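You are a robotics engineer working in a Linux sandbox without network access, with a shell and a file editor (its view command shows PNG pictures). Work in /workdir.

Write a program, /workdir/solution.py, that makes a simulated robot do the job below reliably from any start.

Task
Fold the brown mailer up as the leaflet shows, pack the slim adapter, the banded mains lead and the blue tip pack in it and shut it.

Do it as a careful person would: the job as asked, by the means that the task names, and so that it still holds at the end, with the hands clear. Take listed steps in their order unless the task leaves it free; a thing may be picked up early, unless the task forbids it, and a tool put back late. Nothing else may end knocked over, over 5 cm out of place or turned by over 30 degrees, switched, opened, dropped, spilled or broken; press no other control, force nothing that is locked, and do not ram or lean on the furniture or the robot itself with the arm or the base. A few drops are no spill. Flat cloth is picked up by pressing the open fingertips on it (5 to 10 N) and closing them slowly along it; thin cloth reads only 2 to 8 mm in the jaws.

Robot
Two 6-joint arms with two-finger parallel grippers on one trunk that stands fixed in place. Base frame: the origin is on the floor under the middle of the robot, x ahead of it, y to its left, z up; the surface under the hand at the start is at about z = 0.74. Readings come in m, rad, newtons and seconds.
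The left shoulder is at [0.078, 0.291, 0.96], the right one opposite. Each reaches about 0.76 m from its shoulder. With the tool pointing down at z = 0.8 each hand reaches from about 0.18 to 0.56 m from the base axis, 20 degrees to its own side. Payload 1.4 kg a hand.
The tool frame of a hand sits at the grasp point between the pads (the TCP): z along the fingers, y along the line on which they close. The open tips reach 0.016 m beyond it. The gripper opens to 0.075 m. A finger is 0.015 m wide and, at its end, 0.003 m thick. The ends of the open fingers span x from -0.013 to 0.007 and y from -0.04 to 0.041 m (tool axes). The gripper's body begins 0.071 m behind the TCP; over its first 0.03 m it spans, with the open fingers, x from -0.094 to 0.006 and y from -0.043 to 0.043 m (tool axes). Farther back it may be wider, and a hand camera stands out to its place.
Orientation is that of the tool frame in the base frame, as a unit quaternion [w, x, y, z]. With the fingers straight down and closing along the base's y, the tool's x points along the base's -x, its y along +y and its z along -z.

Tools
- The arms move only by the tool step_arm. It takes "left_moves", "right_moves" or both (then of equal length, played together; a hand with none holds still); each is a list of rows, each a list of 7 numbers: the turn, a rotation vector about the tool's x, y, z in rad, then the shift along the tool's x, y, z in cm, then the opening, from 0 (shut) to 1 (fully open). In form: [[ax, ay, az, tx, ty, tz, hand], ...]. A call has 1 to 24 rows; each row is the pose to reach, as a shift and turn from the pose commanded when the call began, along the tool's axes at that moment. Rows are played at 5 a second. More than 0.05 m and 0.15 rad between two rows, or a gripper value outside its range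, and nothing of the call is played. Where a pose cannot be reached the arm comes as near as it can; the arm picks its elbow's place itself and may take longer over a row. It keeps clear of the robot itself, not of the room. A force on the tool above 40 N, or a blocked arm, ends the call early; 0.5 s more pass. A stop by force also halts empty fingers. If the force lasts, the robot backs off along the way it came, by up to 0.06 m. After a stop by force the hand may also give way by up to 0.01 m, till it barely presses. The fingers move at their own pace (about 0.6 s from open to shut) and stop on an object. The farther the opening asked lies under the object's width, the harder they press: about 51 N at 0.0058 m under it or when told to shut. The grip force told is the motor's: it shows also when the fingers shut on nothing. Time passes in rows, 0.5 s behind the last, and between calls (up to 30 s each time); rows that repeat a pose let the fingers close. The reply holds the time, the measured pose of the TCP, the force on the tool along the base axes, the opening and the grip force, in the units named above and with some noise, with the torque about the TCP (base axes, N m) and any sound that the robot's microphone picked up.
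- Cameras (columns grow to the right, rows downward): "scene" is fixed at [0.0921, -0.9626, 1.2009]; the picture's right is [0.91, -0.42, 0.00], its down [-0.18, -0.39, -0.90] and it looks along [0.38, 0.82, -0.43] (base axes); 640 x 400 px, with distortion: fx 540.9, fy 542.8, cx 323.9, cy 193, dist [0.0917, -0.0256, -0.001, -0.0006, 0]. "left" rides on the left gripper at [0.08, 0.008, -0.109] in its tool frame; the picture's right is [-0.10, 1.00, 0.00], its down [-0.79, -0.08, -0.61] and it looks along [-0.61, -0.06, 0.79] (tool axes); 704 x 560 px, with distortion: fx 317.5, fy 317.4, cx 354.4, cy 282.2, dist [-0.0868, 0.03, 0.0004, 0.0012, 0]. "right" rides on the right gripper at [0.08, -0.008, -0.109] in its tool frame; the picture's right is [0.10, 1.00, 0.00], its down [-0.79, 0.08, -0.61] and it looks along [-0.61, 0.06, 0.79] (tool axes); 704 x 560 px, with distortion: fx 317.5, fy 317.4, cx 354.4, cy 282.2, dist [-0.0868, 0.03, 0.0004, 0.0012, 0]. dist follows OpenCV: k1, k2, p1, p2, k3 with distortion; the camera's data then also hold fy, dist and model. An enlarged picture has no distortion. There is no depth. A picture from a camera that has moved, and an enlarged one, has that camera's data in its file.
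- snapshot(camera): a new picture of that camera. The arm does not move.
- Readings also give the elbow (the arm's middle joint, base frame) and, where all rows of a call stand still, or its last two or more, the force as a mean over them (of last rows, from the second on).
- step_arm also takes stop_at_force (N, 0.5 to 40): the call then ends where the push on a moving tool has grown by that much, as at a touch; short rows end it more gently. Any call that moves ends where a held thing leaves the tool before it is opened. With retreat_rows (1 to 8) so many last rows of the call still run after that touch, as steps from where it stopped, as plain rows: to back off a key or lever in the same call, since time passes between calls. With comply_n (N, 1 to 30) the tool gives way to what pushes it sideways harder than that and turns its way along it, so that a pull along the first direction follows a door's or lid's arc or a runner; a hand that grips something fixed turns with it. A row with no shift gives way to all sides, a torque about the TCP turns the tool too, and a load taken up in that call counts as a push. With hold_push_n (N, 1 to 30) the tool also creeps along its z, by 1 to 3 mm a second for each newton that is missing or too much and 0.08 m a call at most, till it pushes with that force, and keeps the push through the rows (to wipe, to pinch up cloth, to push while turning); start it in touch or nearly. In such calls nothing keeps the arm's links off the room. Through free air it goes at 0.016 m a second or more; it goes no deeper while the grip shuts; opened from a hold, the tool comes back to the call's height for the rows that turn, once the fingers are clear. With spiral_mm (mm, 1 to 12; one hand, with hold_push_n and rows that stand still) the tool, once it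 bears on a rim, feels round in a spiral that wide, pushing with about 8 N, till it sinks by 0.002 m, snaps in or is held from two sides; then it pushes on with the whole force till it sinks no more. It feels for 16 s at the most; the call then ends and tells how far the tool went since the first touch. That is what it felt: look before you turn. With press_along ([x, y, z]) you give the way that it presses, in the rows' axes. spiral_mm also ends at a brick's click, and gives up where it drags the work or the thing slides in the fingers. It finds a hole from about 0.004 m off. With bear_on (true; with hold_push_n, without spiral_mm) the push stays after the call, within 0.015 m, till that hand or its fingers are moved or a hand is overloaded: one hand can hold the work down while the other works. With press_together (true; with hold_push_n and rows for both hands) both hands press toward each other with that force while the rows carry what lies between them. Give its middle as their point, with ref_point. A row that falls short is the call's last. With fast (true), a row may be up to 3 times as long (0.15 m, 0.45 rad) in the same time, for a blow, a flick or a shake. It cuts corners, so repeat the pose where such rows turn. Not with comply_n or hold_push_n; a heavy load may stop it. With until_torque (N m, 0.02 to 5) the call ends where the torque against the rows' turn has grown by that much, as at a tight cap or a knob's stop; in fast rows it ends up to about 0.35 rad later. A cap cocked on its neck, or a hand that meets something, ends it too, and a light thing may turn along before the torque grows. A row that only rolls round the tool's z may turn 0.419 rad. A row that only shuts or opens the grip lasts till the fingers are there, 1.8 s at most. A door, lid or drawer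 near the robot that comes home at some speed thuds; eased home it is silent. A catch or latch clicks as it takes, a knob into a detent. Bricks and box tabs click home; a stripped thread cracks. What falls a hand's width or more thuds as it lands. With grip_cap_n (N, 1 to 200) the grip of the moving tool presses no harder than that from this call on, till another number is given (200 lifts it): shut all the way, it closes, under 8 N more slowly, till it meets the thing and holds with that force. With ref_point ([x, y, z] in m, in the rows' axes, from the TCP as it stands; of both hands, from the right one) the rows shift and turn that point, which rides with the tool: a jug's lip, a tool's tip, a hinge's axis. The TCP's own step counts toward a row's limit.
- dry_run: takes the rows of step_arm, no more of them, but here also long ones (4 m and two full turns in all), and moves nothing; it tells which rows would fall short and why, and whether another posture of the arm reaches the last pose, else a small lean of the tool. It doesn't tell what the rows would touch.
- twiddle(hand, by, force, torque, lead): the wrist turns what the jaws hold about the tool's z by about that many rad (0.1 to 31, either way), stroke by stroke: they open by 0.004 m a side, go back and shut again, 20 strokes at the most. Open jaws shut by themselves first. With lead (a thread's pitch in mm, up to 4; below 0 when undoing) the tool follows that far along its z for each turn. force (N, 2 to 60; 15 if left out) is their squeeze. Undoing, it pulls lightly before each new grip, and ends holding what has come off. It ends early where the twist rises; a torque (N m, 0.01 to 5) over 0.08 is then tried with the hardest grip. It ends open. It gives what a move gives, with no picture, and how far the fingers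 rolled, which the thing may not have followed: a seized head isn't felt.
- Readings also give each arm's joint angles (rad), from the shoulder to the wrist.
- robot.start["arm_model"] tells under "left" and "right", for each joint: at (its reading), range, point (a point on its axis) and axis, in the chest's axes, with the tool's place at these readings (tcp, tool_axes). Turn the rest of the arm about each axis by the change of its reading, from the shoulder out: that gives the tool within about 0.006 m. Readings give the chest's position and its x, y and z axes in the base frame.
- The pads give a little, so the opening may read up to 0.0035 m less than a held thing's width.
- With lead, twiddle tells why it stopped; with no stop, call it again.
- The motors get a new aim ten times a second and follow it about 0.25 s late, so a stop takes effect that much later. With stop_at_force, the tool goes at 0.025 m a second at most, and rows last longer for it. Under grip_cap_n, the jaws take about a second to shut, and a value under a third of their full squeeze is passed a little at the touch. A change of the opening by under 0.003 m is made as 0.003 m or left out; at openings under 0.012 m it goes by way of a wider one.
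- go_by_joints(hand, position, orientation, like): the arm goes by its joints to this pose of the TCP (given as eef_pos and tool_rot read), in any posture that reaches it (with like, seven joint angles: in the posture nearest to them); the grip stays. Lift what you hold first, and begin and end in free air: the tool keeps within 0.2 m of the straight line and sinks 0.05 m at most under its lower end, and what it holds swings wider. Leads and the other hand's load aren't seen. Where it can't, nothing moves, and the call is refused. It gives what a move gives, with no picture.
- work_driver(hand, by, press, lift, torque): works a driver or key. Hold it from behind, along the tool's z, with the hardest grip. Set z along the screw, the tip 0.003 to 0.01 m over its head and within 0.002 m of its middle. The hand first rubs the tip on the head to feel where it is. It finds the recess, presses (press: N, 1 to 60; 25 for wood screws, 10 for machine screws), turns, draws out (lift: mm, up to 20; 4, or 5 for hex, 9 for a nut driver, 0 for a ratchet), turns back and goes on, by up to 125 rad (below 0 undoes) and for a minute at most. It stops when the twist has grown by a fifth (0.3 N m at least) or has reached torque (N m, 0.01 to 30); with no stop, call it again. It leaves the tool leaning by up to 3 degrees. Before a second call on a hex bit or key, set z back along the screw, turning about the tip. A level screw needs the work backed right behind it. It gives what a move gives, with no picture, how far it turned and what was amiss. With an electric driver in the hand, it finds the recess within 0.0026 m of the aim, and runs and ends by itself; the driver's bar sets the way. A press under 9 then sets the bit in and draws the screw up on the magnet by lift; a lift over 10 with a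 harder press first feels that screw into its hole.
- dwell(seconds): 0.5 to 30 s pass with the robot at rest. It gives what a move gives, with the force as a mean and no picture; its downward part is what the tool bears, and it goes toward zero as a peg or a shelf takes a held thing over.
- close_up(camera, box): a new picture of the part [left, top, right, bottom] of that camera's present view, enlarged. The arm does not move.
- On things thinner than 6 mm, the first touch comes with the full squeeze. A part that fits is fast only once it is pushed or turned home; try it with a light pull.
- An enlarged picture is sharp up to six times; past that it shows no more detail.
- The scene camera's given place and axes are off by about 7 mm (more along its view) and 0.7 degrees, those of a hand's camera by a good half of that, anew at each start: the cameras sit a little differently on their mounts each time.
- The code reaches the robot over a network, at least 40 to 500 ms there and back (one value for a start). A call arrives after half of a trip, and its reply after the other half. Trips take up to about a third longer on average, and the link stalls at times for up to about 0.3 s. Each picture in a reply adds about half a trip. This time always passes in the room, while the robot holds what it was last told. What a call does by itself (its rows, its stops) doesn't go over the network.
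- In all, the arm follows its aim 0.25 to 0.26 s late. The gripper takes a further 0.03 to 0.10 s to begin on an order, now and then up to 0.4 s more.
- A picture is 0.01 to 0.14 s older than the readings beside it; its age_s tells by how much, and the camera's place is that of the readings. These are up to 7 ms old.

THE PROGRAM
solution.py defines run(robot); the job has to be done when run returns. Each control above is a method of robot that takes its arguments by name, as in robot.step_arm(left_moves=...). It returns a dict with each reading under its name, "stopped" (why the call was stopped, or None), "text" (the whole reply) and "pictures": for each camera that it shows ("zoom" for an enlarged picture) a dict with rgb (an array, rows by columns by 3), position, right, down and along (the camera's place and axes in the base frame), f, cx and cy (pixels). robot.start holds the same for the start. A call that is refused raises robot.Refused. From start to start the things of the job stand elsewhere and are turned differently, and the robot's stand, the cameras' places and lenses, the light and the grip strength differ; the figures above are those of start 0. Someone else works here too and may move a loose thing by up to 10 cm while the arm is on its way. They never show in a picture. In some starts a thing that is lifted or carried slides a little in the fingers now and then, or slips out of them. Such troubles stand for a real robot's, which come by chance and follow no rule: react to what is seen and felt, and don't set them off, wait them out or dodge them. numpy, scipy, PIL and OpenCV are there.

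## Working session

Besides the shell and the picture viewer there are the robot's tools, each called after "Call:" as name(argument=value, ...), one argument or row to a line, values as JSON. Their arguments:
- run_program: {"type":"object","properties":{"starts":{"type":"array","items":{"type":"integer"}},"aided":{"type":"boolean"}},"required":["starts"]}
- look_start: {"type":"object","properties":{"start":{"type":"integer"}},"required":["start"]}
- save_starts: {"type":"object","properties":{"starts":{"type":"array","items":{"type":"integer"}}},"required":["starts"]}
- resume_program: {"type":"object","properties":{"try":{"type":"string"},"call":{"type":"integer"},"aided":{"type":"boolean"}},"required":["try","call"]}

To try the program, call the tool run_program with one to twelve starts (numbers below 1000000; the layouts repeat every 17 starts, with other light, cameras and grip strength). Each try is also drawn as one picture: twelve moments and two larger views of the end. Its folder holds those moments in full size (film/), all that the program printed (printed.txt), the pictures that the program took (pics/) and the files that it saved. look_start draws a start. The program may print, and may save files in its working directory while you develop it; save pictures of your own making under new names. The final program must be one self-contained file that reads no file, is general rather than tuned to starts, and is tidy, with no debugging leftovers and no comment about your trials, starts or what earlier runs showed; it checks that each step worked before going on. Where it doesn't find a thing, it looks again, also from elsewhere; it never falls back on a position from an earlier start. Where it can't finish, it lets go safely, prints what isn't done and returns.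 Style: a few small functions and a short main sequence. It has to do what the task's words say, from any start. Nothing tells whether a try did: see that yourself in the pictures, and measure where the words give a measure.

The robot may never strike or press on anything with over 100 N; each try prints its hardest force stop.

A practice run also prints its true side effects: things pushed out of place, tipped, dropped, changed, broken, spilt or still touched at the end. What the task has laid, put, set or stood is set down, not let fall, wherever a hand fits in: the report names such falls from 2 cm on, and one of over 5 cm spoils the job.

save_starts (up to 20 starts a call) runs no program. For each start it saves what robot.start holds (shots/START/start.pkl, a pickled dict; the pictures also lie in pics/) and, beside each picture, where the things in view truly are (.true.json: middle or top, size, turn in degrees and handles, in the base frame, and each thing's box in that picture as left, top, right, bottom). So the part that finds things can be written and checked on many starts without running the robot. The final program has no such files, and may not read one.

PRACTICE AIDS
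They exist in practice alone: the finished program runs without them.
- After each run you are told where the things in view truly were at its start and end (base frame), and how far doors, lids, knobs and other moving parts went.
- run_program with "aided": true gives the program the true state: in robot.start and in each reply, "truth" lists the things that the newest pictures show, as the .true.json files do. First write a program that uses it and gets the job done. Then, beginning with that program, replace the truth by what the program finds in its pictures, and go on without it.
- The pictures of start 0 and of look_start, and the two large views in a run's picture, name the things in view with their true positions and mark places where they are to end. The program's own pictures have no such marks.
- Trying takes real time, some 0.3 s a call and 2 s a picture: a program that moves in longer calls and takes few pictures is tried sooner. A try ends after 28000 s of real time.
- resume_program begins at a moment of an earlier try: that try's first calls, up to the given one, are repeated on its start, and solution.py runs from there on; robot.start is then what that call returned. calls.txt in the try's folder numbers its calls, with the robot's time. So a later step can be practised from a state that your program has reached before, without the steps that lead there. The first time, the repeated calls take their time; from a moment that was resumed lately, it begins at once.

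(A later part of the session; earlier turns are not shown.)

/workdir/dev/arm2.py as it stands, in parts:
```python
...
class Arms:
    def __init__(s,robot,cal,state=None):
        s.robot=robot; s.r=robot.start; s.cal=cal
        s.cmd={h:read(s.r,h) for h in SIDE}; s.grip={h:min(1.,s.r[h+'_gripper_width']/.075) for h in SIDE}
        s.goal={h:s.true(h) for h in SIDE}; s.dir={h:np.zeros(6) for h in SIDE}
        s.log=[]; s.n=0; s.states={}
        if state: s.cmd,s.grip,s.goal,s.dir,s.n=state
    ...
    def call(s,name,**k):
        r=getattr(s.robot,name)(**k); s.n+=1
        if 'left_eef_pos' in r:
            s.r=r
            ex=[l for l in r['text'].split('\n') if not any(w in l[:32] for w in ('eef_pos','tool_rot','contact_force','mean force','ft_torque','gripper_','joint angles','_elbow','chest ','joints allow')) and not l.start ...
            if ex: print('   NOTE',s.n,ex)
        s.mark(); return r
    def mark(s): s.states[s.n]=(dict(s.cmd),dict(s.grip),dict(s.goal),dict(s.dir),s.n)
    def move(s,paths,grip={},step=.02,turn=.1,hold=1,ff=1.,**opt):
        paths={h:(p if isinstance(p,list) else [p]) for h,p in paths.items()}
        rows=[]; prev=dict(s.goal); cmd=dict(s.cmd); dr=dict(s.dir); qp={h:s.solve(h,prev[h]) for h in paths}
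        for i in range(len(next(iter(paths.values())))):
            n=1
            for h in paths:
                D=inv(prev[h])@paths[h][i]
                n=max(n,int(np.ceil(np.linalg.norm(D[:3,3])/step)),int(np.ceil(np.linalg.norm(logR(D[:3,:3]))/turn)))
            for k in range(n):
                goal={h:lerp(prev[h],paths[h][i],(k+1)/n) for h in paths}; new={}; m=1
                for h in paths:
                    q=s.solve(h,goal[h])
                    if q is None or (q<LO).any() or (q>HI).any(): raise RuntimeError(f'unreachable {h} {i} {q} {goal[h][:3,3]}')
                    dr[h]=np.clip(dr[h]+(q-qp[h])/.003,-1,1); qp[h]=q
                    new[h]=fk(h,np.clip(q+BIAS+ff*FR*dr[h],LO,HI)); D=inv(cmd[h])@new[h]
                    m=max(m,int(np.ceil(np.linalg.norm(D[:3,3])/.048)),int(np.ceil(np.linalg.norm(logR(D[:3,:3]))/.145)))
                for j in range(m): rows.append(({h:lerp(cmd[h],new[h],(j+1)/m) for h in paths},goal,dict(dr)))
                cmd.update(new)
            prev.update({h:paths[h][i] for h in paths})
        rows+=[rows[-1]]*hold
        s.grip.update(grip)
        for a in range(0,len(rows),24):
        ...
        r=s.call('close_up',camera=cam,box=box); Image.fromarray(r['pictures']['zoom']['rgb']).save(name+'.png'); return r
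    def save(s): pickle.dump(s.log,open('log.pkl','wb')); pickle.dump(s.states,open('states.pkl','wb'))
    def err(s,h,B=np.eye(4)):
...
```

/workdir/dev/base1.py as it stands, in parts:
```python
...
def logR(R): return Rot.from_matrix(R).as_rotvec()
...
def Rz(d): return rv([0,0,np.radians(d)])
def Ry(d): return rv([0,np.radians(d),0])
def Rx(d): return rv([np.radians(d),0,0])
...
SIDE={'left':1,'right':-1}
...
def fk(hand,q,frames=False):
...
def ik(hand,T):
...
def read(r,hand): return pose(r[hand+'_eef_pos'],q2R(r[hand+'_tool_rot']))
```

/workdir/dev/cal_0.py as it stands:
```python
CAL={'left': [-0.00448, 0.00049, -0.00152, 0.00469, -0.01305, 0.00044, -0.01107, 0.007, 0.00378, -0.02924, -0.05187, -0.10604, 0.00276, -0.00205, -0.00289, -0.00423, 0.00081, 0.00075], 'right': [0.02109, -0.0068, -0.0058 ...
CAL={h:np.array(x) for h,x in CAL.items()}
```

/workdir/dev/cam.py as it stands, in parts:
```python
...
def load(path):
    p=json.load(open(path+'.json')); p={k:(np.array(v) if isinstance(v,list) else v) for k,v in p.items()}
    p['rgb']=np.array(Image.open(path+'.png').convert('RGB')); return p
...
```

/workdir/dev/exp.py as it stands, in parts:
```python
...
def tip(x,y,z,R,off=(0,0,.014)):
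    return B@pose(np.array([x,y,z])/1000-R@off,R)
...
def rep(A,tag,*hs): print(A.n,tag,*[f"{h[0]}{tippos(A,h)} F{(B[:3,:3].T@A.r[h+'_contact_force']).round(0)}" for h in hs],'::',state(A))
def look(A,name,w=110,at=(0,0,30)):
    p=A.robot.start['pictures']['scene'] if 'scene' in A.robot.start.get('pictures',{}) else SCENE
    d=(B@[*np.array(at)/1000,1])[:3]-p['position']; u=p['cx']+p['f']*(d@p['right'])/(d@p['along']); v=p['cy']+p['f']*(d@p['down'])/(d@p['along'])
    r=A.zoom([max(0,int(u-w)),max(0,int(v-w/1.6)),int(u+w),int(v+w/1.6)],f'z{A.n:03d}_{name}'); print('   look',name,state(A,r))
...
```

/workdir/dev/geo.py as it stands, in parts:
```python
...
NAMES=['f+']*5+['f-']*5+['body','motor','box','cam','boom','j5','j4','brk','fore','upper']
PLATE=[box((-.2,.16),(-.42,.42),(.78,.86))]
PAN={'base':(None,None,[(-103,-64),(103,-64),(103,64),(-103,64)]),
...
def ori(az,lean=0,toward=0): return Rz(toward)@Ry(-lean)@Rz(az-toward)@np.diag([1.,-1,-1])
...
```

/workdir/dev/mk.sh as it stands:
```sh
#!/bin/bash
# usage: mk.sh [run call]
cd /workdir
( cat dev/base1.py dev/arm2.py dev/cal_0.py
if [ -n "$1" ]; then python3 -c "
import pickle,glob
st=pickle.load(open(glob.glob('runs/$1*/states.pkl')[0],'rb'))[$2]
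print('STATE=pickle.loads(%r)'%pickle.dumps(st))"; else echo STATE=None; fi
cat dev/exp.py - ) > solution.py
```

View /workdir/pics/leaf.png

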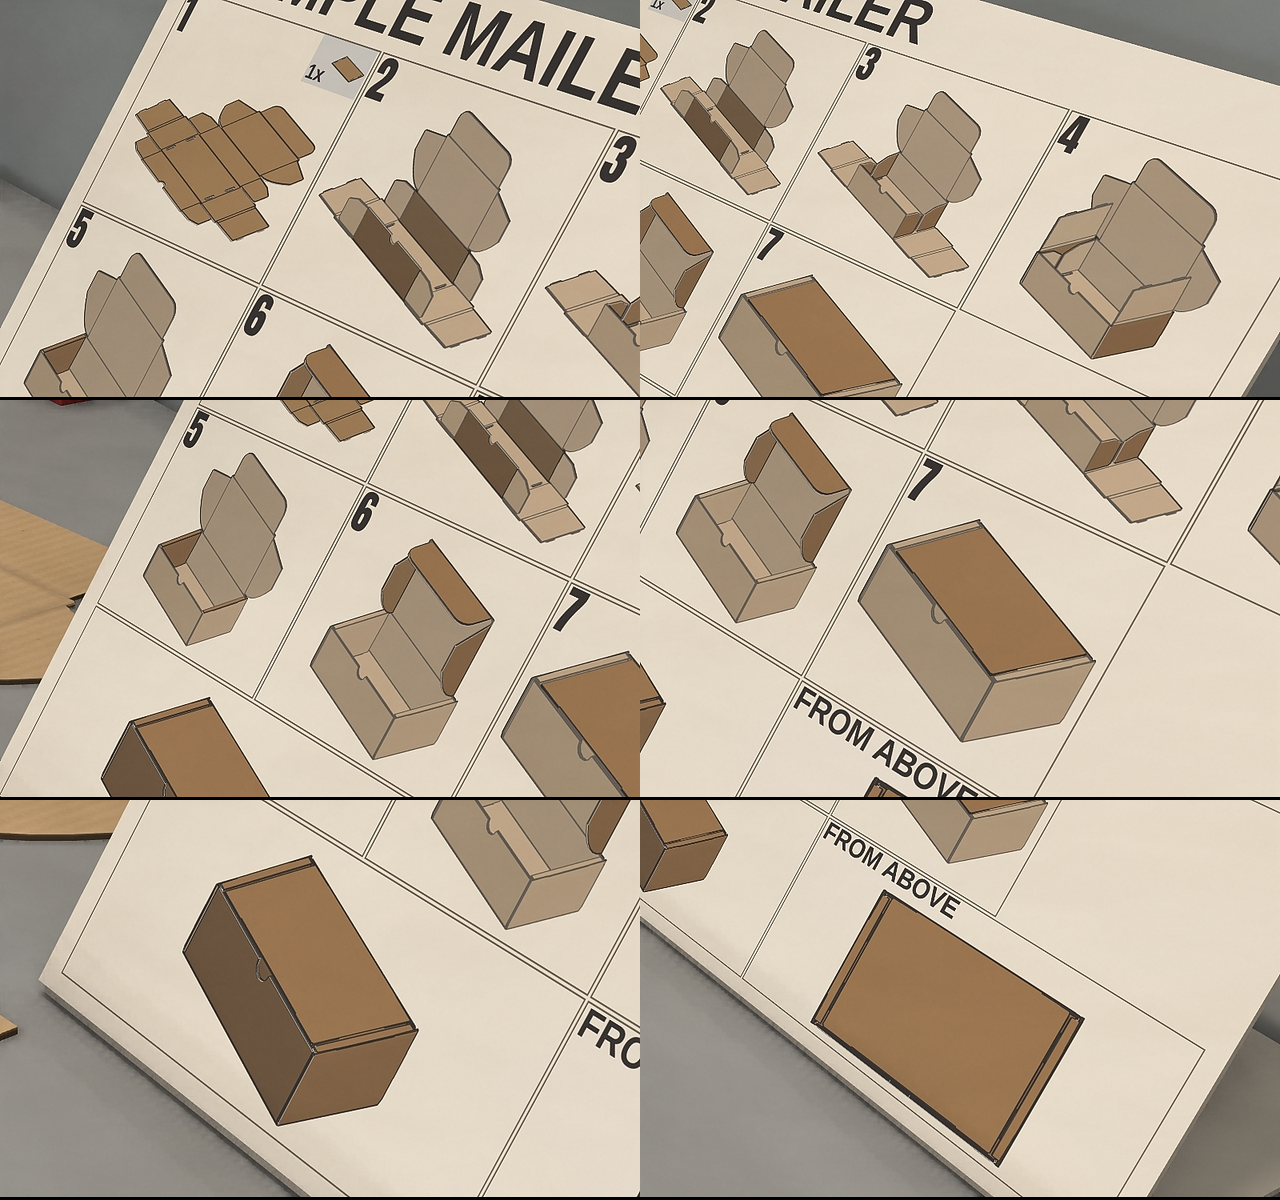

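```bash
cd /workdir; sed -i 's/PLATE=\[box((-.2,.16)/PLATE=[box((-.2,.187)/' dev/geo.py; dev/mk.sh 010 6 <<'EOF'
def main(A):
    RL=ori(-90,35,0); RR=ori(0,25,180)
    A.move({'left':[tip(-60,-10,50,RL)],'right':[tip(60,-142,50,RR)]},grip={'left':0,'right':0})
    A.move({'left':[tip(-5,-20,12,RL),tip(-5,-20,-12,RL)],'right':[tip(55,-138,20,RR),tip(55,-138,6,RR)]},step=.007); rep(A,'down','left','right')
    for z in [3,1]:
        A.move({'right':tip(55,-138,z,RR)},step=.004); rep(A,'down','right')
    for y in [-122,-106]:
        A.move({'right':tip(55,y,1,RR)},step=.004); rep(A,'push','right')
    look(A,'push',70,(30,-100,10))
    def arc(a,r,z0=1): return tip(55,-64-r*np.cos(np.radians(a)),z0+68*np.sin(np.radians(a)),RR)
    for a in [4,10,20,30]:
        A.move({'right':arc(a,44)},step=.004); rep(A,f'arc{a}','right','left')
    look(A,'arc',70,(30,-100,10))
    for y,z in [(-95,36),(-85,36),(-75,36)]:
        A.move({'right':tip(55,y,z,RR)},step=.004); rep(A,f'y{y}','right','left')
    look(A,'arc',70,(30,-100,10))
EOF
```

```text
(no output)
```

Call:
resume_program(
  try="010_start0",
  call=6,
  aided=true,
)

```text
start 0: the program ran to its end; ended at 47 s after 16 calls; force stops 0; side effects: sample box is still touched; picture: runs/012_start0/film.png
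truly, at the start (base frame, m): brown mailer middle [0.366, -0.027, 0.741], turned -78.0 degrees; slim adapter middle [0.411, 0.278, 0.753], turned -7.0 degrees; brown mailer inside top [0.37, -0.026, 0.743], turned -78.0 degrees; banded mains lead middle [0.544, 0.354, 0.749], turned -165.0 degrees; blue tip pack middle [0.369, -0.336, 0.749], turned -59.0 degrees; brown mailer right front ear middle [0.299, -0.173, 0.741], turned to -0.0 degrees (shut 90.0, open 0.0); brown mailer right outer wall middle [0.395, -0.161, 0.741], turned to 0.0 degrees (shut 90.0, open 0.0); brown mailer front wall middle [0.27, -0.047, 0.741], turned to 0.0 degrees (shut 90.0, open 0.0); brown mailer left inner wall middle [0.321, 0.18, 0.741], turned to 0.0 degrees (shut 90.0, open 0.0); brown mailer left wall top middle [0.328, 0.144, 0.741], turned to 0.0 degrees (shut 90.0, open 0.0); brown mailer right wall top middle [0.403, -0.197, 0.741], turned to 0.0 degrees (shut 90.0, open 0.0); brown mailer left outer wall middle [0.336, 0.108, 0.741], turned to 0.0 degrees (shut 90.0, open 0.0); brown mailer left front ear middle [0.244, 0.079, 0.741], turned to -0.0 degrees (shut 90.0, open 0.0); brown mailer right inner wall middle [0.411, -0.233, 0.741], turned to 0.0 degrees (shut 90.0, open 0.0); brown mailer right back ear middle [0.488, -0.132, 0.741], turned to 0.0 degrees (shut 90.0, open 0.0); brown mailer left back ear middle [0.433, 0.12, 0.741], turned to 0.0 degrees (shut 90.0, open 0.0)
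truly, at the end (base frame, m): brown mailer middle [0.394, -0.019, 0.741], turned -79.0 degrees; slim adapter middle [0.411, 0.278, 0.753], turned -7.0 degrees; brown mailer inside top [0.398, -0.018, 0.743], turned -79.0 degrees; banded mains lead middle [0.544, 0.354, 0.749], turned -165.0 degrees; blue tip pack middle [0.369, -0.336, 0.749], turned -59.0 degrees; brown mailer front wall middle [0.298, -0.037, 0.742], turned to 0.1 degrees (shut 90.0, open 0.0); brown mailer right front ear middle [0.323, -0.163, 0.742], turned to 0.0 degrees (shut 90.0, open 0.0); brown mailer back wall middle [0.491, -0.001, 0.741], turned to -0.0 degrees (shut 90.0, open 0.0); brown mailer left outer wall middle [0.369, 0.116, 0.742], turned to 0.0 degrees (shut 90.0, open 0.0); brown mailer right outer wall middle [0.419, -0.154, 0.741], turned to 0.0 degrees (shut 90.0, open 0.0); brown mailer left front ear middle [0.275, 0.09, 0.742], turned to 0.0 degrees (shut 90.0, open 0.0); brown mailer left wall top middle [0.362, 0.153, 0.742], turned to 0.0 degrees (shut 90.0, open 0.0); brown mailer left back ear middle [0.466, 0.126, 0.742], turned to 0.0 degrees (shut 90.0, open 0.0); brown mailer right wall top middle [0.426, -0.191, 0.742], turned to 0.0 degrees (shut 90.0, open 0.0); brown mailer right back ear middle [0.513, -0.128, 0.742], turned to 0.2 degrees (shut 90.0, open 0.0); brown mailer right inner wall middle [0.433, -0.227, 0.742], turned to 0.0 degrees (shut 90.0, open 0.0)
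truly, parts that move: brown mailer right front ear turns from 90 (shut) to 0 (open) degrees: -0 at the start, -0 to -0 on the way, 0 at the end; brown mailer right outer wall turns from 90 (shut) to 0 (open) degrees: 0 at the start, 0 to 0 on the way, 0 at the end; brown mailer front wall turns from 90 (shut) to 0 (open) degrees: 0 at the start, 0 to 0.1 on the way, 0.1 at the end; brown mailer left inner wall turns from 90 (shut) to 0 (open) degrees: 0 at the start, 0 to 0 on the way, -0 at the end; brown mailer left wall top turns from 90 (shut) to 0 (open) degrees: 0 at the start, 0 to 0 on the way, 0 at the end; brown mailer right wall top turns from 90 (shut) to 0 (open) degrees: 0 at the start, 0 to 0 on the way, 0 at the end; brown mailer left outer wall turns from 90 (shut) to 0 (open) degrees: 0 at the start, 0 to 0 on the way, 0 at the end; brown mailer left front ear turns from 90 (shut) to 0 (open) degrees: -0 at the start, -0 to -0 on the way, 0 at the end
   B [0.388, -0.01, 0.741] -79.9
8 down l[  2.8 -14.4   2.8] F[-5. -3.  9.] r[  55.3 -140.6    4.1] F[0. 1. 2.] :: box 8,3,1 y-80 t0
9 down r[  54.8 -140.1    1.5] F[0. 1. 2.] :: box 8,3,1 y-80 t0
10 down r[  54.7 -140.3    0.4] F[2. 1. 8.] :: box 8,3,1 y-80 t0
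11 push r[  57.8 -138.1    0.4] F[ 2. -6.  6.] :: box 8,4,1 y-80 t0
12 push r[  59.3 -136.9   -0. ] F[ 2. -7.  8.] :: box 8,4,1 y-80 t0
   look push box 8,4,1 y-80 t0
14 arc4 r[  53.2 -119.2    8.3] F[-1.  2. -1.] l[  4.1 -13.1   2.9] F[-5. -3.  8.] :: box 9,5,1 y-79 t0
15 arc10 r[  49.6 -111.5   15.1] F[-0. -1. -3.] l[  4.2 -13.1   2.9] F[-4. -3.  8.] :: box 9,5,1 y-79 t0
16 arc20 r[  48.6 -104.5   27.8] F[-0.  1. -2.] l[  4.2 -13.    2.9] F[-5. -3.  8.] :: box 9,5,1 y-79 t0
17 arc30 r[  48.7 -101.8   39.7] F[-1. -1. -3.] l[  4.4 -12.9   2.9] F[-4. -3.  8.] :: box 9,5,1 y-79 t0
   look arc box 9,5,1 y-79 t0
19 y-95 r[ 49.2 -98.8  36. ] F[ 1. -5.  2.] l[  4.6 -12.9   2.9] F[-4. -3.  8.] :: box 9,5,1 y-79 t0
20 y-85 r[ 50.5 -88.1  35.9] F[ 2. -4.  1.] l[  4.7 -12.9   2.9] F[-4. -3.  8.] :: box 10,4,1 y-79 t0
21 y-75 r[ 50.5 -78.1  35.9] F[ 1. -4.  0.] l[  4.7 -12.9   2.9] F[-4. -3.  9.] :: box 10,4,1 y-79 t0
   look arc box 10,4,1 y-79 t0
```

```bash
cd /workdir/dev; cat > kfit.py <<'E'
from base1 import *
import glob
def jac(h,q):
    T=fk(h,q); J=np.zeros((6,6))
    for i in range(6):
        d=np.zeros(6); d[i]=1e-5; U=fk(h,q+d); J[:3,i]=(U-T)[:3,3]/1e-5; J[3:,i]=logR(U[:3,:3]@T[:3,:3].T)/1e-5
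    return J
X=[];Y=[]
for f in sorted(glob.glob('../runs/*/log.pkl')):
    L=pickle.load(open(f,'rb'))
    for e in L:
        if not isinstance(e,dict) or 'cmd' not in e: continue
        r=e['r']
        for h in SIDE:
            try:
                q=ik(h,read(r,h)); qc=ik(h,e['cmd'][h])
            except Exception as ex: continue
            if q is None or qc is None: continue
            tau=jac(h,q).T@np.r_[r[h+'_contact_force'],r[h+'_ft_torque']]
            X.append(q-qc);Y.append(tau)
    print(f,len(X))
X=np.array(X);Y=np.array(Y)
for i in range(6):
    k=np.abs(X[:,i])<.1
    p=np.polyfit(X[k,i],Y[k,i],1); print(i,p,np.std(Y[k,i]-np.polyval(p,X[k,i])),np.std(Y[k,i]),np.std(X[k,i]))
E
python3 kfit.py
```

```text
../runs/004_start0/log.pkl 60
../runs/006_start0/log.pkl 60
../runs/007_start0/log.pkl 60
../runs/008_start0/log.pkl 60
../runs/009_start0/log.pkl 60
../runs/010_start0/log.pkl 60
../runs/011_start0/log.pkl 60
../runs/012_start0/log.pkl 60
0 [22.6167 -0.0279] 0.18764390034265982 0.21598341160293882 0.0047288717576986035
1 [-13.2685   0.1792] 0.4405881534614259 0.5361584735623371 0.023026719922511495
2 [50.8552 -0.4567] 0.7069492884622891 1.1374758063595627 0.017522448306465314
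3 [-26.6616  -0.2771] 0.7199289615067984 0.88914047085112 0.019571154899020525
4 [ 2.6945 -0.0339] 0.11341050811725667 0.1199940308626061 0.014548282675954923
5 [-1.6333  0.0387] 0.08784444573366947 0.08911403831997255 0.00917724160108452
```

```bash
cd /workdir; python3 - <<'E'
import re
s=open('dev/arm2.py').read()
s=s.replace("s.log=[]; s.n=0;","s.log=[]; s.trace=[]; s.n=0;")
s=s.replace("def move(s,paths,grip={},step=.02,turn=.1,hold=1,ff=1.,**opt):","def move(s,paths,grip={},step=.02,turn=.1,hold=1,ff=1.,freeze=False,**opt):")
s=s.replace("dr[h]=np.clip(dr[h]+(q-qp[h])/.003,-1,1); qp[h]=q","dr[h]=dr[h] if freeze else np.clip(dr[h]+(q-qp[h])/.003,-1,1); qp[h]=q")
s=s.replace("            s.mark()\n            if r['stopped']: break","            s.mark(); s.trace.append((s.n,dict(s.cmd),{k:v for k,v in r.items() if k not in('pictures','text')}))\n            if r['stopped']: break")
s=s.replace("def save(s): ","def save(s): pickle.dump(s.trace,open('trace.pkl','wb')); ")
open('dev/arm2.py','w').write(s)
E
dev/mk.sh 012 8 <<'EOF'
def main(A):
    RL=ori(-90,35,0); RR=ori(0,25,180)
    A.move({'right':tip(47,-139,1,RR)},step=.003); rep(A,'down','right')
    A.move({'right':tip(47,-110,1,RR)},step=.006,freeze=True); rep(A,'push','right')
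    for z in [4,7,10,13,16,19,22,26,30,35,40,45]:
        A.move({'right':tip(47,-105,z,RR)},step=.001,freeze=True,hold=0); rep(A,f'z{z}','right','left')
    look(A,'arc',70,(30,-100,10))
EOF
```

```text
(no output)
```

Call:
resume_program(
  try="012_start0",
  call=8,
  aided=true,
)

```text
start 0: the program ran to its end; ended at 52 s after 15 calls; force stops 0; side effects: sample box is still touched; picture: runs/013_start0/film.png
truly, at the start (base frame, m): brown mailer middle [0.366, -0.027, 0.741], turned -78.0 degrees; slim adapter middle [0.411, 0.278, 0.753], turned -7.0 degrees; brown mailer inside top [0.37, -0.026, 0.743], turned -78.0 degrees; banded mains lead middle [0.544, 0.354, 0.749], turned -165.0 degrees; blue tip pack middle [0.369, -0.336, 0.749], turned -59.0 degrees; brown mailer right front ear middle [0.299, -0.173, 0.741], turned to -0.0 degrees (shut 90.0, open 0.0); brown mailer right outer wall middle [0.395, -0.161, 0.741], turned to 0.0 degrees (shut 90.0, open 0.0); brown mailer front wall middle [0.27, -0.047, 0.741], turned to 0.0 degrees (shut 90.0, open 0.0); brown mailer left inner wall middle [0.321, 0.18, 0.741], turned to 0.0 degrees (shut 90.0, open 0.0); brown mailer left wall top middle [0.328, 0.144, 0.741], turned to 0.0 degrees (shut 90.0, open 0.0); brown mailer right wall top middle [0.403, -0.197, 0.741], turned to 0.0 degrees (shut 90.0, open 0.0); brown mailer left outer wall middle [0.336, 0.108, 0.741], turned to 0.0 degrees (shut 90.0, open 0.0); brown mailer left front ear middle [0.244, 0.079, 0.741], turned to -0.0 degrees (shut 90.0, open 0.0); brown mailer right inner wall middle [0.411, -0.233, 0.741], turned to 0.0 degrees (shut 90.0, open 0.0); brown mailer right back ear middle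 [0.488, -0.132, 0.741], turned to 0.0 degrees (shut 90.0, open 0.0); brown mailer left back ear middle [0.433, 0.12, 0.741], turned to 0.0 degrees (shut 90.0, open 0.0)
truly, at the end (base frame, m): brown mailer middle [0.396, -0.019, 0.741], turned -79.0 degrees; slim adapter middle [0.411, 0.278, 0.753], turned -7.0 degrees; brown mailer inside top [0.4, -0.018, 0.743], turned -79.0 degrees; banded mains lead middle [0.544, 0.354, 0.749], turned -165.0 degrees; blue tip pack middle [0.369, -0.336, 0.749], turned -59.0 degrees; brown mailer front wall middle [0.3, -0.037, 0.742], turned to 1.2 degrees (shut 90.0, open 0.0); brown mailer right front ear middle [0.325, -0.163, 0.742], turned to 0.0 degrees (shut 90.0, open 0.0); brown mailer back wall middle [0.493, -0.001, 0.741], turned to -0.0 degrees (shut 90.0, open 0.0); brown mailer left outer wall middle [0.371, 0.116, 0.741], turned to 0.0 degrees (shut 90.0, open 0.0); brown mailer left front ear middle [0.278, 0.09, 0.742], turned to 0.0 degrees (shut 90.0, open 0.0); brown mailer right outer wall middle [0.422, -0.154, 0.741], turned to 0.0 degrees (shut 90.0, open 0.0); brown mailer left wall top middle [0.364, 0.153, 0.742], turned to 0.0 degrees (shut 90.0, open 0.0); brown mailer left back ear middle [0.468, 0.125, 0.742], turned to 0.0 degrees (shut 90.0, open 0.0); brown mailer right wall top middle [0.428, -0.191, 0.742], turned to 0.0 degrees (shut 90.0, open 0.0); brown mailer right back ear middle [0.515, -0.128, 0.742], turned to 0.2 degrees (shut 90.0, open 0.0); brown mailer left inner wall middle [0.357, 0.189, 0.742], turned to -0.0 degrees (shut 90.0, open 0.0)
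truly, parts that move: brown mailer right front ear turns from 90 (shut) to 0 (open) degrees: -0 at the start, -0 to -0 on the way, 0 at the end; brown mailer right outer wall turns from 90 (shut) to 0 (open) degrees: 0 at the start, 0 to 0 on the way, 0 at the end; brown mailer front wall turns from 90 (shut) to 0 (open) degrees: 0 at the start, 0 to 1.4 on the way, 1.2 at the end; brown mailer left inner wall turns from 90 (shut) to 0 (open) degrees: 0 at the start, 0 to 0 on the way, -0 at the end; brown mailer left wall top turns from 90 (shut) to 0 (open) degrees: 0 at the start, 0 to 0 on the way, 0 at the end; brown mailer right wall top turns from 90 (shut) to 0 (open) degrees: 0 at the start, 0 to 0 on the way, 0 at the end; brown mailer left outer wall turns from 90 (shut) to 0 (open) degrees: 0 at the start, 0 to 0 on the way, 0 at the end; brown mailer left front ear turns from 90 (shut) to 0 (open) degrees: -0 at the start, -0 to -0 on the way, 0 at the end
   B [0.392, -0.017, 0.741] -79.7
9 down r[  48.2 -141.6    0.5] F[ 3. -4.  5.] :: box -0,0,1 y-80 t0
10 push r[  51.  -139.6   -0. ] F[ 2. -8. 10.] :: box 0,1,1 y-80 t0
11 z4 r[  51.5 -139.3    0.3] F[ 2. -8.  8.] l[ -4.3 -16.6   2.9] F[-4. -3.  9.] :: box 0,1,1 y-80 t0
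12 z7 r[  49.3 -130.3    0.8] F[ 2. -6.  2.] l[ -3.9 -16.1   3. ] F[-5. -2.  8.] :: box 1,2,1 y-80 t0
13 z10 r[  49.6 -129.7    1.1] F[ 0. -6.  2.] l[ -3.7 -15.7   3. ] F[-4. -2.  9.] :: box 1,2,1 y-80 t0
14 z13 r[  49.8 -128.8    1.6] F[ 1. -5.  0.] l[ -3.2 -15.    3.1] F[-5. -2.  8.] :: box 2,3,1 y-80 t0
15 z16 r[  50.2 -128.5    1.9] F[ 1. -4. -2.] l[ -2.9 -14.5   3.1] F[-3. -3.  6.] :: box 2,3,1 y-80 t0
16 z19 r[  50.2 -128.     2.8] F[ 0. -4. -2.] l[ -2.6 -14.3   2.8] F[-4. -2.  7.] :: box 2,4,1 y-80 t0 | Fwall 1
17 z22 r[  50.4 -127.4    3.9] F[ 1. -2. -3.] l[ -2.4 -14.1   2.8] F[-4. -1.  6.] :: box 2,4,1 y-79 t0 | Fwall 1
18 z26 r[  50.8 -127.2    4.7] F[ 0. -2. -4.] l[ -2.3 -14.    2.8] F[-5. -2.  7.] :: box 3,4,1 y-79 t0 | Fwall 1
19 z30 r[  45.5 -118.1   14. ] F[ 0.  0. -2.] l[ -2.2 -13.9   2.8] F[-5. -3.  7.] :: box 3,4,1 y-79 t0 | Fwall 1
20 z35 r[  44.3 -115.2   17.9] F[-0.  0. -3.] l[ -2.2 -13.9   2.8] F[-4. -3.  8.] :: box 3,4,1 y-79 t0 | Fwall 1
21 z40 r[  43.  -112.6   23.5] F[-0. -1. -5.] l[ -2.3 -13.8   2.8] F[-5. -3.  7.] :: box 3,4,1 y-79 t0 | Fwall 1
22 z45 r[  42.7 -112.3   28.7] F[ 0.  1. -3.] l[ -2.2 -13.8   2.8] F[-5. -3.  8.] :: box 3,4,1 y-79 t0 | Fwall 1
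   look arc box 3,4,1 y-79 t0 | Fwall 1
```

```bash
cd /workdir; dev/mk.sh 012 8 <<'EOF'
def main(A):
    RR=ori(-90,15,180)
    A.move({'right':[tip(50,-140,40,ori(0,25,180)),tip(180,-90,50,ori(-45,20,180)),tip(250,0,30,RR)]}); 
    A.move({'right':tip(250,0,4,RR)},step=.005); rep(A,'down','right')
    A.move({'right':tip(250,0,0,RR)},step=.002); rep(A,'down','right')
    A.move({'right':tip(220,0,0,RR)},step=.006,freeze=True); rep(A,'push','right')
    for z in [5,10,15,20,25,30,36,42,50,60]:
        A.move({'right':tip(216-z/6,0,z,RR)},step=.001,freeze=True,hold=0); rep(A,f'z{z}','right','left')
    look(A,'arc',90,(130,0,10))
    A.move({'right':tip(270,0,30,RR)}); rep(A,'off','right')
    A.call('dwell',seconds=3); rep(A,'wait','right')
EOF
```

```text
(no output)
```

Call:
resume_program(
  try="012_start0",
  call=8,
  aided=true,
)

```text
start 0: the program ran to its end; ended at 68 s after 17 calls; force stops 0; side effects: sample box is still touched; picture: runs/014_start0/film.png
truly, at the start (base frame, m): brown mailer middle [0.366, -0.027, 0.741], turned -78.0 degrees; slim adapter middle [0.411, 0.278, 0.753], turned -7.0 degrees; brown mailer inside top [0.37, -0.026, 0.743], turned -78.0 degrees; banded mains lead middle [0.544, 0.354, 0.749], turned -165.0 degrees; blue tip pack middle [0.369, -0.336, 0.749], turned -59.0 degrees; brown mailer right front ear middle [0.299, -0.173, 0.741], turned to -0.0 degrees (shut 90.0, open 0.0); brown mailer right outer wall middle [0.395, -0.161, 0.741], turned to 0.0 degrees (shut 90.0, open 0.0); brown mailer front wall middle [0.27, -0.047, 0.741], turned to 0.0 degrees (shut 90.0, open 0.0); brown mailer left inner wall middle [0.321, 0.18, 0.741], turned to 0.0 degrees (shut 90.0, open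 0.0); brown mailer left wall top middle [0.328, 0.144, 0.741], turned to 0.0 degrees (shut 90.0, open 0.0); brown mailer right wall top middle [0.403, -0.197, 0.741], turned to 0.0 degrees (shut 90.0, open 0.0); brown mailer left outer wall middle [0.336, 0.108, 0.741], turned to 0.0 degrees (shut 90.0, open 0.0); brown mailer left front ear middle [0.244, 0.079, 0.741], turned to -0.0 degrees (shut 90.0, open 0.0); brown mailer right inner wall middle [0.411, -0.233, 0.741], turned to 0.0 degrees (shut 90.0, open 0.0); brown mailer right back ear middle [0.488, -0.132, 0.741], turned to 0.0 degrees (shut 90.0, open 0.0); brown mailer left back ear middle [0.433, 0.12, 0.741], turned to 0.0 degrees (shut 90.0, open 0.0)
truly, at the end (base frame, m): brown mailer middle [0.393, -0.018, 0.741], turned -80.0 degrees; slim adapter middle [0.411, 0.278, 0.753], turned -7.0 degrees; brown mailer inside top [0.397, -0.017, 0.743], turned -80.0 degrees; banded mains lead middle [0.544, 0.354, 0.749], turned -165.0 degrees; blue tip pack middle [0.369, -0.336, 0.749], turned -59.0 degrees; brown mailer right inner wall middle [0.431, -0.226, 0.742], turned to 0.0 degrees (shut 90.0, open 0.0); brown mailer front wall middle [0.297, -0.036, 0.742], turned to 0.0 degrees (shut 90.0, open 0.0); brown mailer right wall top middle [0.424, -0.19, 0.742], turned to -0.1 degrees (shut 90.0, open 0.0); brown mailer back wall middle [0.49, -0.001, 0.741], turned to 0.0 degrees (shut 90.0, open 0.0); brown mailer left outer wall middle [0.368, 0.117, 0.741], turned to 0.0 degrees (shut 90.0, open 0.0); brown mailer left front ear middle [0.275, 0.091, 0.742], turned to 0.0 degrees (shut 90.0, open 0.0); brown mailer right outer wall middle [0.418, -0.153, 0.742], turned to 0.2 degrees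 (shut 90.0, open 0.0); brown mailer left back ear middle [0.465, 0.126, 0.742], turned to 0.0 degrees (shut 90.0, open 0.0); brown mailer left wall top middle [0.362, 0.154, 0.742], turned to -0.0 degrees (shut 90.0, open 0.0); brown mailer right front ear middle [0.321, -0.162, 0.742], turned to 0.0 degrees (shut 90.0, open 0.0); brown mailer right back ear middle [0.511, -0.127, 0.742], turned to 0.2 degrees (shut 90.0, open 0.0)
truly, parts that move: brown mailer right front ear turns from 90 (shut) to 0 (open) degrees: -0 at the start, -0 to -0 on the way, 0 at the end; brown mailer right outer wall turns from 90 (shut) to 0 (open) degrees: 0 at the start, 0 to 3.9 on the way, 0.2 at the end; brown mailer front wall turns from 90 (shut) to 0 (open) degrees: 0 at the start, 0 to 0.1 on the way, 0 at the end; brown mailer left inner wall turns from 90 (shut) to 0 (open) degrees: 0 at the start, 0 to 0 on the way, 0 at the end; brown mailer left wall top turns from 90 (shut) to 0 (open) degrees: 0 at the start, 0 to 0 on the way, -0 at the end; brown mailer right wall top turns from 90 (shut) to 0 (open) degrees: 0 at the start, -0.1 to 8.4 on the way, -0.1 at the end; brown mailer left outer wall turns from 90 (shut) to 0 (open) degrees: 0 at the start, 0 to 0 on the way, 0 at the end; brown mailer left front ear turns from 90 (shut) to 0 (open) degrees: -0 at the start, -0 to -0 on the way, 0 at the end
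   B [0.392, -0.017, 0.741] -79.7
10 down r[251.   -0.3   3.5] F[1. 1. 2.] :: box 1,1,1 y-80 t0
11 down r[250.9  -0.2   2.6] F[ 0. -0.  4.] :: box 1,1,1 y-80 t0
12 push r[243.6  -2.4  -2.7] F[6. 1. 9.] :: box 1,1,1 y-80 t0
13 z5 r[242.9  -2.2  -2. ] F[6. 2. 7.] l[ -3.5 -16.6   2.7] F[-4. -3.  9.] :: box 1,1,1 y-80 t0
14 z10 r[242.9  -2.3  -1.6] F[6. 1. 5.] l[ -3.7 -16.5   2.7] F[-5. -3.  9.] :: box 1,1,1 y-80 t0
15 z15 r[243.1  -2.3  -1.1] F[7. 5. 3.] l[ -3.5 -16.4   2.7] F[-4. -3.  8.] :: box 1,1,1 y-80 t0
16 z20 r[242.9  -2.9  -0.4] F[ 6.  4. -0.] l[ -3.5 -16.4   2.7] F[-5. -3.  9.] :: box 1,1,1 y-80 t0
17 z25 r[242.7  -3.3   0.1] F[ 8.  5. -1.] l[ -3.4 -16.3   2.7] F[-5. -2.  8.] :: box 1,1,1 y-80 t0
18 z30 r[243.   -3.3   1.8] F[ 5.  4. -2.] l[ -3.3 -16.4   2.7] F[-6. -3.  8.] :: box 1,1,1 y-80 t0
19 z36 r[242.4  -3.2   7.8] F[ 7.  5. -2.] l[ -3.3 -16.3   2.7] F[-5. -2.  9.] :: box 1,1,1 y-80 t0 | Rin 2 | Rtop 2 | Rout 1
20 z42 r[242.   -3.2  10.7] F[ 7.  2. -2.] l[ -3.2 -16.3   2.7] F[-4. -3.  9.] :: box 1,1,1 y-80 t0 | Rin 2 | Rtop 3 | Rout 2
21 z50 r[240.9  -3.4  19.8] F[ 7.  0. -2.] l[ -3.2 -16.2   2.7] F[-5. -3.  9.] :: box 1,1,1 y-80 t0 | Rin 5 | Rtop 6 | Rout 2
22 z60 r[238.4  -3.6  29.6] F[ 6.  1. -2.] l[ -3.1 -16.2   2.7] F[-3. -3.  7.] :: box 1,1,1 y-80 t0 | Rin 8 | Rtop 8 | Rout 4
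   look arc box 1,1,1 y-80 t0 | Rin 8 | Rtop 8 | Rout 4
24 off r[279.    5.   26.9] F[-3. -5.  1.] :: box 1,1,1 y-80 t0
25 wait r[279.9   9.3  27.7] F[-2. -3.  1.] :: box 1,1,1 y-80 t0
```

```bash
cd /workdir; dev/mk.sh 014 22 <<'EOF'
def main(A):
    RR=ori(-90,15,180)
    for x,z in [(195,68),(180,72),(165,72),(150,68),(135,62)]:
        A.move({'right':tip(x,0,z,RR)},step=.003,freeze=True,hold=0); rep(A,f'x{x}','right','left')
    look(A,'arc',90,(130,0,10))
    A.move({'right':tip(250,0,60,RR)}); rep(A,'off','right')
    A.call('dwell',seconds=3); rep(A,'wait','right')
    look(A,'arc',90,(130,0,10))
EOF
```

```text
(no output)
```

Call:
resume_program(
  try="014_start0",
  call=22,
  aided=true,
)

```text
start 0: the program ran to its end; ended at 79 s after 9 calls; force stops 0; side effects: sample box is still touched; picture: runs/015_start0/film.png
truly, at the start (base frame, m): brown mailer middle [0.366, -0.027, 0.741], turned -78.0 degrees; slim adapter middle [0.411, 0.278, 0.753], turned -7.0 degrees; brown mailer inside top [0.37, -0.026, 0.743], turned -78.0 degrees; banded mains lead middle [0.544, 0.354, 0.749], turned -165.0 degrees; blue tip pack middle [0.369, -0.336, 0.749], turned -59.0 degrees; brown mailer right front ear middle [0.299, -0.173, 0.741], turned to -0.0 degrees (shut 90.0, open 0.0); brown mailer right outer wall middle [0.395, -0.161, 0.741], turned to 0.0 degrees (shut 90.0, open 0.0); brown mailer front wall middle [0.27, -0.047, 0.741], turned to 0.0 degrees (shut 90.0, open 0.0); brown mailer left inner wall middle [0.321, 0.18, 0.741], turned to 0.0 degrees (shut 90.0, open 0.0); brown mailer left wall top middle [0.328, 0.144, 0.741], turned to 0.0 degrees (shut 90.0, open 0.0); brown mailer right wall top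 middle [0.403, -0.197, 0.741], turned to 0.0 degrees (shut 90.0, open 0.0); brown mailer left outer wall middle [0.336, 0.108, 0.741], turned to 0.0 degrees (shut 90.0, open 0.0); brown mailer left front ear middle [0.244, 0.079, 0.741], turned to -0.0 degrees (shut 90.0, open 0.0); brown mailer right inner wall middle [0.411, -0.233, 0.741], turned to 0.0 degrees (shut 90.0, open 0.0); brown mailer right back ear middle [0.488, -0.132, 0.741], turned to 0.0 degrees (shut 90.0, open 0.0); brown mailer left back ear middle [0.433, 0.12, 0.741], turned to 0.0 degrees (shut 90.0, open 0.0)
truly, at the end (base frame, m): brown mailer middle [0.393, -0.019, 0.741], turned -80.0 degrees; slim adapter middle [0.411, 0.278, 0.753], turned -7.0 degrees; brown mailer inside top [0.397, -0.018, 0.743], turned -80.0 degrees; banded mains lead middle [0.544, 0.354, 0.749], turned -165.0 degrees; blue tip pack middle [0.369, -0.336, 0.749], turned -59.0 degrees; brown mailer front wall middle [0.297, -0.036, 0.742], turned to 0.0 degrees (shut 90.0, open 0.0); brown mailer right inner wall middle [0.431, -0.227, 0.742], turned to -0.2 degrees (shut 90.0, open 0.0); brown mailer right wall top middle [0.425, -0.191, 0.742], turned to -0.3 degrees (shut 90.0, open 0.0); brown mailer back wall middle [0.49, -0.001, 0.741], turned to 0.0 degrees (shut 90.0, open 0.0); brown mailer left outer wall middle [0.369, 0.117, 0.741], turned to 0.0 degrees (shut 90.0, open 0.0); brown mailer left front ear middle [0.275, 0.091, 0.742], turned to 0.0 degrees (shut 90.0, open 0.0); brown mailer right outer wall middle [0.418, -0.154, 0.742], turned to 0.4 degrees (shut 90.0, open 0.0); brown mailer left back ear middle [0.465, 0.125, 0.742], turned to 0.0 degrees (shut 90.0, open 0.0); brown mailer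 left wall top middle [0.362, 0.153, 0.742], turned to -0.0 degrees (shut 90.0, open 0.0); brown mailer right front ear middle [0.321, -0.163, 0.742], turned to 0.0 degrees (shut 90.0, open 0.0); brown mailer right back ear middle [0.511, -0.128, 0.742], turned to 0.2 degrees (shut 90.0, open 0.0)
truly, parts that move: brown mailer right front ear turns from 90 (shut) to 0 (open) degrees: -0 at the start, -0 to -0 on the way, 0 at the end; brown mailer right outer wall turns from 90 (shut) to 0 (open) degrees: 0 at the start, 0 to 3.9 on the way, 0.4 at the end; brown mailer front wall turns from 90 (shut) to 0 (open) degrees: 0 at the start, 0 to 0.1 on the way, 0 at the end; brown mailer left inner wall turns from 90 (shut) to 0 (open) degrees: 0 at the start, 0 to 0 on the way, 0 at the end; brown mailer left wall top turns from 90 (shut) to 0 (open) degrees: 0 at the start, 0 to 0 on the way, -0 at the end; brown mailer right wall top turns from 90 (shut) to 0 (open) degrees: 0 at the start, -0.3 to 8.3 on the way, -0.3 at the end; brown mailer left outer wall turns from 90 (shut) to 0 (open) degrees: 0 at the start, 0 to 0 on the way, 0 at the end; brown mailer left front ear turns from 90 (shut) to 0 (open) degrees: -0 at the start, -0 to -0 on the way, 0 at the end
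   B [0.393, -0.018, 0.741] -79.7
23 x195 r[205.7 -12.5  38.3] F[ 1. -1. -3.] l[ -3.9 -16.9   2.8] F[-5. -2.  7.] :: box 0,0,1 y-80 t0
24 x180 r[191.1 -12.4  42.5] F[ 0. -0. -2.] l[ -3.8 -16.8   2.8] F[-3. -2.  7.] :: box 0,0,1 y-80 t0
25 x165 r[177.2 -12.5  43. ] F[-0.  2. -3.] l[ -3.8 -16.8   2.8] F[-4. -2.  9.] :: box 0,0,1 y-80 t0
26 x150 r[162.8 -13.2  43.4] F[ 1.  0. -1.] l[ -3.7 -16.7   2.8] F[-4. -2.  8.] :: box 0,0,1 y-80 t0
27 x135 r[147.  -12.1  42.7] F[-0.  0. -0.] l[ -3.6 -16.7   2.8] F[-4. -2.  8.] :: box 0,0,1 y-80 t0
   look arc box 0,0,1 y-80 t0
29 off r[256.4  -1.2  58.4] F[-2. -5.  0.] :: box 1,-0,1 y-80 t0
30 wait r[256.7  -1.1  58.5] F[-1. -6.  0.] :: box 1,-0,1 y-80 t0
   look arc box 1,-0,1 y-80 t0
```

```bash
cd /workdir; dev/mk.sh 014 9 <<'EOF'
def main(A):
    g=.45; w=37.5*g+1
    def P(x,z,roll,yaw,lean,piv=1):
        R=Rz(yaw)@Ry(lean)@Rx(roll)@ori(180)
        s=np.sign((ori(180)@[0,1,0])[1])*piv
        return tip(x,piv*w,z,R,off=(.0065,s*w/1000,.014))
    A.move({'right':P(250,30,0,10,3)},grip={'right':g})
    A.move({'right':P(249,4,0,10,3)},step=.005); rep(A,'down','right')
    A.move({'right':P(249,0,0,10,3)},step=.002); rep(A,'down','right')
    A.move({'right':P(218,0,0,10,3)},step=.006,freeze=True); rep(A,'push','right')
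    for z in [15,28,36]:
        A.move({'right':P(216,z,0,10,3)},step=.0015,freeze=True,hold=0); rep(A,f'z{z}','right')
    look(A,'a',50,(230,0,10))
    A.move({'right':P(216,40,20,10,3)},turn=.04,freeze=True); rep(A,'roll','right')
    look(A,'b',50,(230,0,10))
    A.move({'right':P(216,40,20,-10,15)},turn=.04,freeze=True); rep(A,'yaw','right')
    look(A,'c',50,(230,0,10))
EOF
```

```text
(no output)
```

Call:
resume_program(
  try="014_start0",
  call=9,
  aided=true,
)

```text
start 0: the program ran to its end; ended at 58 s after 12 calls; force stops 0; side effects: sample box is still touched; picture: runs/016_start0/film.png
truly, at the start (base frame, m): brown mailer middle [0.366, -0.027, 0.741], turned -78.0 degrees; slim adapter middle [0.411, 0.278, 0.753], turned -7.0 degrees; brown mailer inside top [0.37, -0.026, 0.743], turned -78.0 degrees; banded mains lead middle [0.544, 0.354, 0.749], turned -165.0 degrees; blue tip pack middle [0.369, -0.336, 0.749], turned -59.0 degrees; brown mailer right front ear middle [0.299, -0.173, 0.741], turned to -0.0 degrees (shut 90.0, open 0.0); brown mailer right outer wall middle [0.395, -0.161, 0.741], turned to 0.0 degrees (shut 90.0, open 0.0); brown mailer front wall middle [0.27, -0.047, 0.741], turned to 0.0 degrees (shut 90.0, open 0.0); brown mailer left inner wall middle [0.321, 0.18, 0.741], turned to 0.0 degrees (shut 90.0, open 0.0); brown mailer left wall top middle [0.328, 0.144, 0.741], turned to 0.0 degrees (shut 90.0, open 0.0); brown mailer right wall top middle [0.403, -0.197, 0.741], turned to 0.0 degrees (shut 90.0, open 0.0); brown mailer left outer wall middle [0.336, 0.108, 0.741], turned to 0.0 degrees (shut 90.0, open 0.0); brown mailer left front ear middle [0.244, 0.079, 0.741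], turned to -0.0 degrees (shut 90.0, open 0.0); brown mailer right inner wall middle [0.411, -0.233, 0.741], turned to 0.0 degrees (shut 90.0, open 0.0); brown mailer right back ear middle [0.488, -0.132, 0.741], turned to 0.0 degrees (shut 90.0, open 0.0); brown mailer left back ear middle [0.433, 0.12, 0.741], turned to 0.0 degrees (shut 90.0, open 0.0)
truly, at the end (base frame, m): brown mailer middle [0.393, -0.019, 0.741], turned -80.0 degrees; slim adapter middle [0.411, 0.278, 0.753], turned -7.0 degrees; brown mailer inside top [0.397, -0.018, 0.743], turned -80.0 degrees; banded mains lead middle [0.544, 0.354, 0.749], turned -165.0 degrees; blue tip pack middle [0.369, -0.336, 0.749], turned -59.0 degrees; brown mailer right inner wall middle [0.431, -0.227, 0.742], turned to 0.2 degrees (shut 90.0, open 0.0); brown mailer right wall top middle [0.425, -0.191, 0.742], turned to 0.1 degrees (shut 90.0, open 0.0); brown mailer front wall middle [0.297, -0.036, 0.742], turned to 0.1 degrees (shut 90.0, open 0.0); brown mailer right outer wall middle [0.418, -0.154, 0.741], turned to 0.0 degrees (shut 90.0, open 0.0); brown mailer back wall middle [0.49, -0.001, 0.741], turned to 0.0 degrees (shut 90.0, open 0.0); brown mailer right front ear middle [0.321, -0.163, 0.742], turned to -0.0 degrees (shut 90.0, open 0.0); brown mailer left outer wall middle [0.369, 0.116, 0.741], turned to 0.0 degrees (shut 90.0, open 0.0); brown mailer left front ear middle [0.275, 0.09, 0.742], turned to 0.0 degrees (shut 90.0, open 0.0); brown mailer right back ear middle [0.512, -0.128, 0.742], turned to 0.2 degrees (shut 90.0, open 0.0); brown mailer left back ear middle [0.465, 0.125, 0.742], turned to 0.0 degrees (shut 90.0, open 0.0); brown mailer left wall top middle [0.362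, 0.153, 0.742], turned to -0.0 degrees (shut 90.0, open 0.0)
truly, parts that move: brown mailer right front ear turns from 90 (shut) to 0 (open) degrees: -0 at the start, -0 to -0 on the way, -0 at the end; brown mailer right outer wall turns from 90 (shut) to 0 (open) degrees: 0 at the start, 0 to 2.1 on the way, 0 at the end; brown mailer front wall turns from 90 (shut) to 0 (open) degrees: 0 at the start, 0 to 0.1 on the way, 0.1 at the end; brown mailer left inner wall turns from 90 (shut) to 0 (open) degrees: 0 at the start, 0 to 0 on the way, 0 at the end; brown mailer left wall top turns from 90 (shut) to 0 (open) degrees: 0 at the start, 0 to 0 on the way, -0 at the end; brown mailer right wall top turns from 90 (shut) to 0 (open) degrees: 0 at the start, 0 to 1.5 on the way, 0.1 at the end; brown mailer left outer wall turns from 90 (shut) to 0 (open) degrees: 0 at the start, 0 to 0 on the way, 0 at the end; brown mailer left front ear turns from 90 (shut) to 0 (open) degrees: -0 at the start, -0 to -0 on the way, 0 at the end
   B [0.393, -0.018, 0.741] -79.7
11 down r[258.4   0.1   2.5] F[-0.  0.  2.] :: box 0,0,1 y-80 t0
12 down r[258.2  -0.3  -1.5] F[-1.  0.  2.] :: box 0,0,1 y-80 t0
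13 push r[250.3   0.8  -2.6] F[7. 1. 9.] :: box 0,0,1 y-80 t0
14 z15 r[250.    0.2  -0.9] F[7. 4. 3.] :: box 1,-0,1 y-80 t0
15 z28 r[249.8  -0.7   2.2] F[ 5.  2. -3.] :: box 1,-0,1 y-80 t0 | Rout 0
16 z36 r[249.5  -0.7   8.8] F[ 5.  3. -2.] :: box 1,-0,1 y-80 t0 | Rin 1 | Rtop 2 | Rout 2
   look a box 1,-0,1 y-80 t0 | Rin 1 | Rtop 2 | Rout 2
18 roll r[231.4  -9.2  12. ] F[-0.  4. -3.] :: box 1,-0,1 y-80 t0 | Rin 0
   look b box 1,-0,1 y-80 t0 | Rin 0
20 yaw r[219.1 -11.8  10.5] F[ 1.  4. -2.] :: box 1,-0,1 y-80 t0
   look c box 1,-0,1 y-80 t0
```

```bash
cd /workdir; cat dev/mont.py; python3 dev/mont.py 3 560 runs/016_start0/z0*.png
```

```text
import sys
from PIL import Image, ImageDraw
def mont(files,out,cols=3,w=None):
    ims=[Image.open(f).convert('RGB') for f in files]
    if w: ims=[m.resize((w,int(m.height*w/m.width)),Image.LANCZOS) for m in ims]
    cw=max(m.width for m in ims); rows=(len(ims)+cols-1)//cols
    hs=[max(m.height for m in ims[r*cols:(r+1)*cols]) for r in range(rows)]
    W=Image.new('RGB',(cw*min(cols,len(ims)),sum(hs)))
    for i,m in enumerate(ims):
        ImageDraw.Draw(m).text((3,3),files[i].split('/')[-1][:-4],fill=(255,255,0))
        W.paste(m,((i%cols)*cw,sum(hs[:i//cols])))
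    W.save(out)
if __name__=='__main__':
    mont(sys.argv[3:],'/workdir/pics/a.png',int(sys.argv[1]),int(sys.argv[2]) or None)
```

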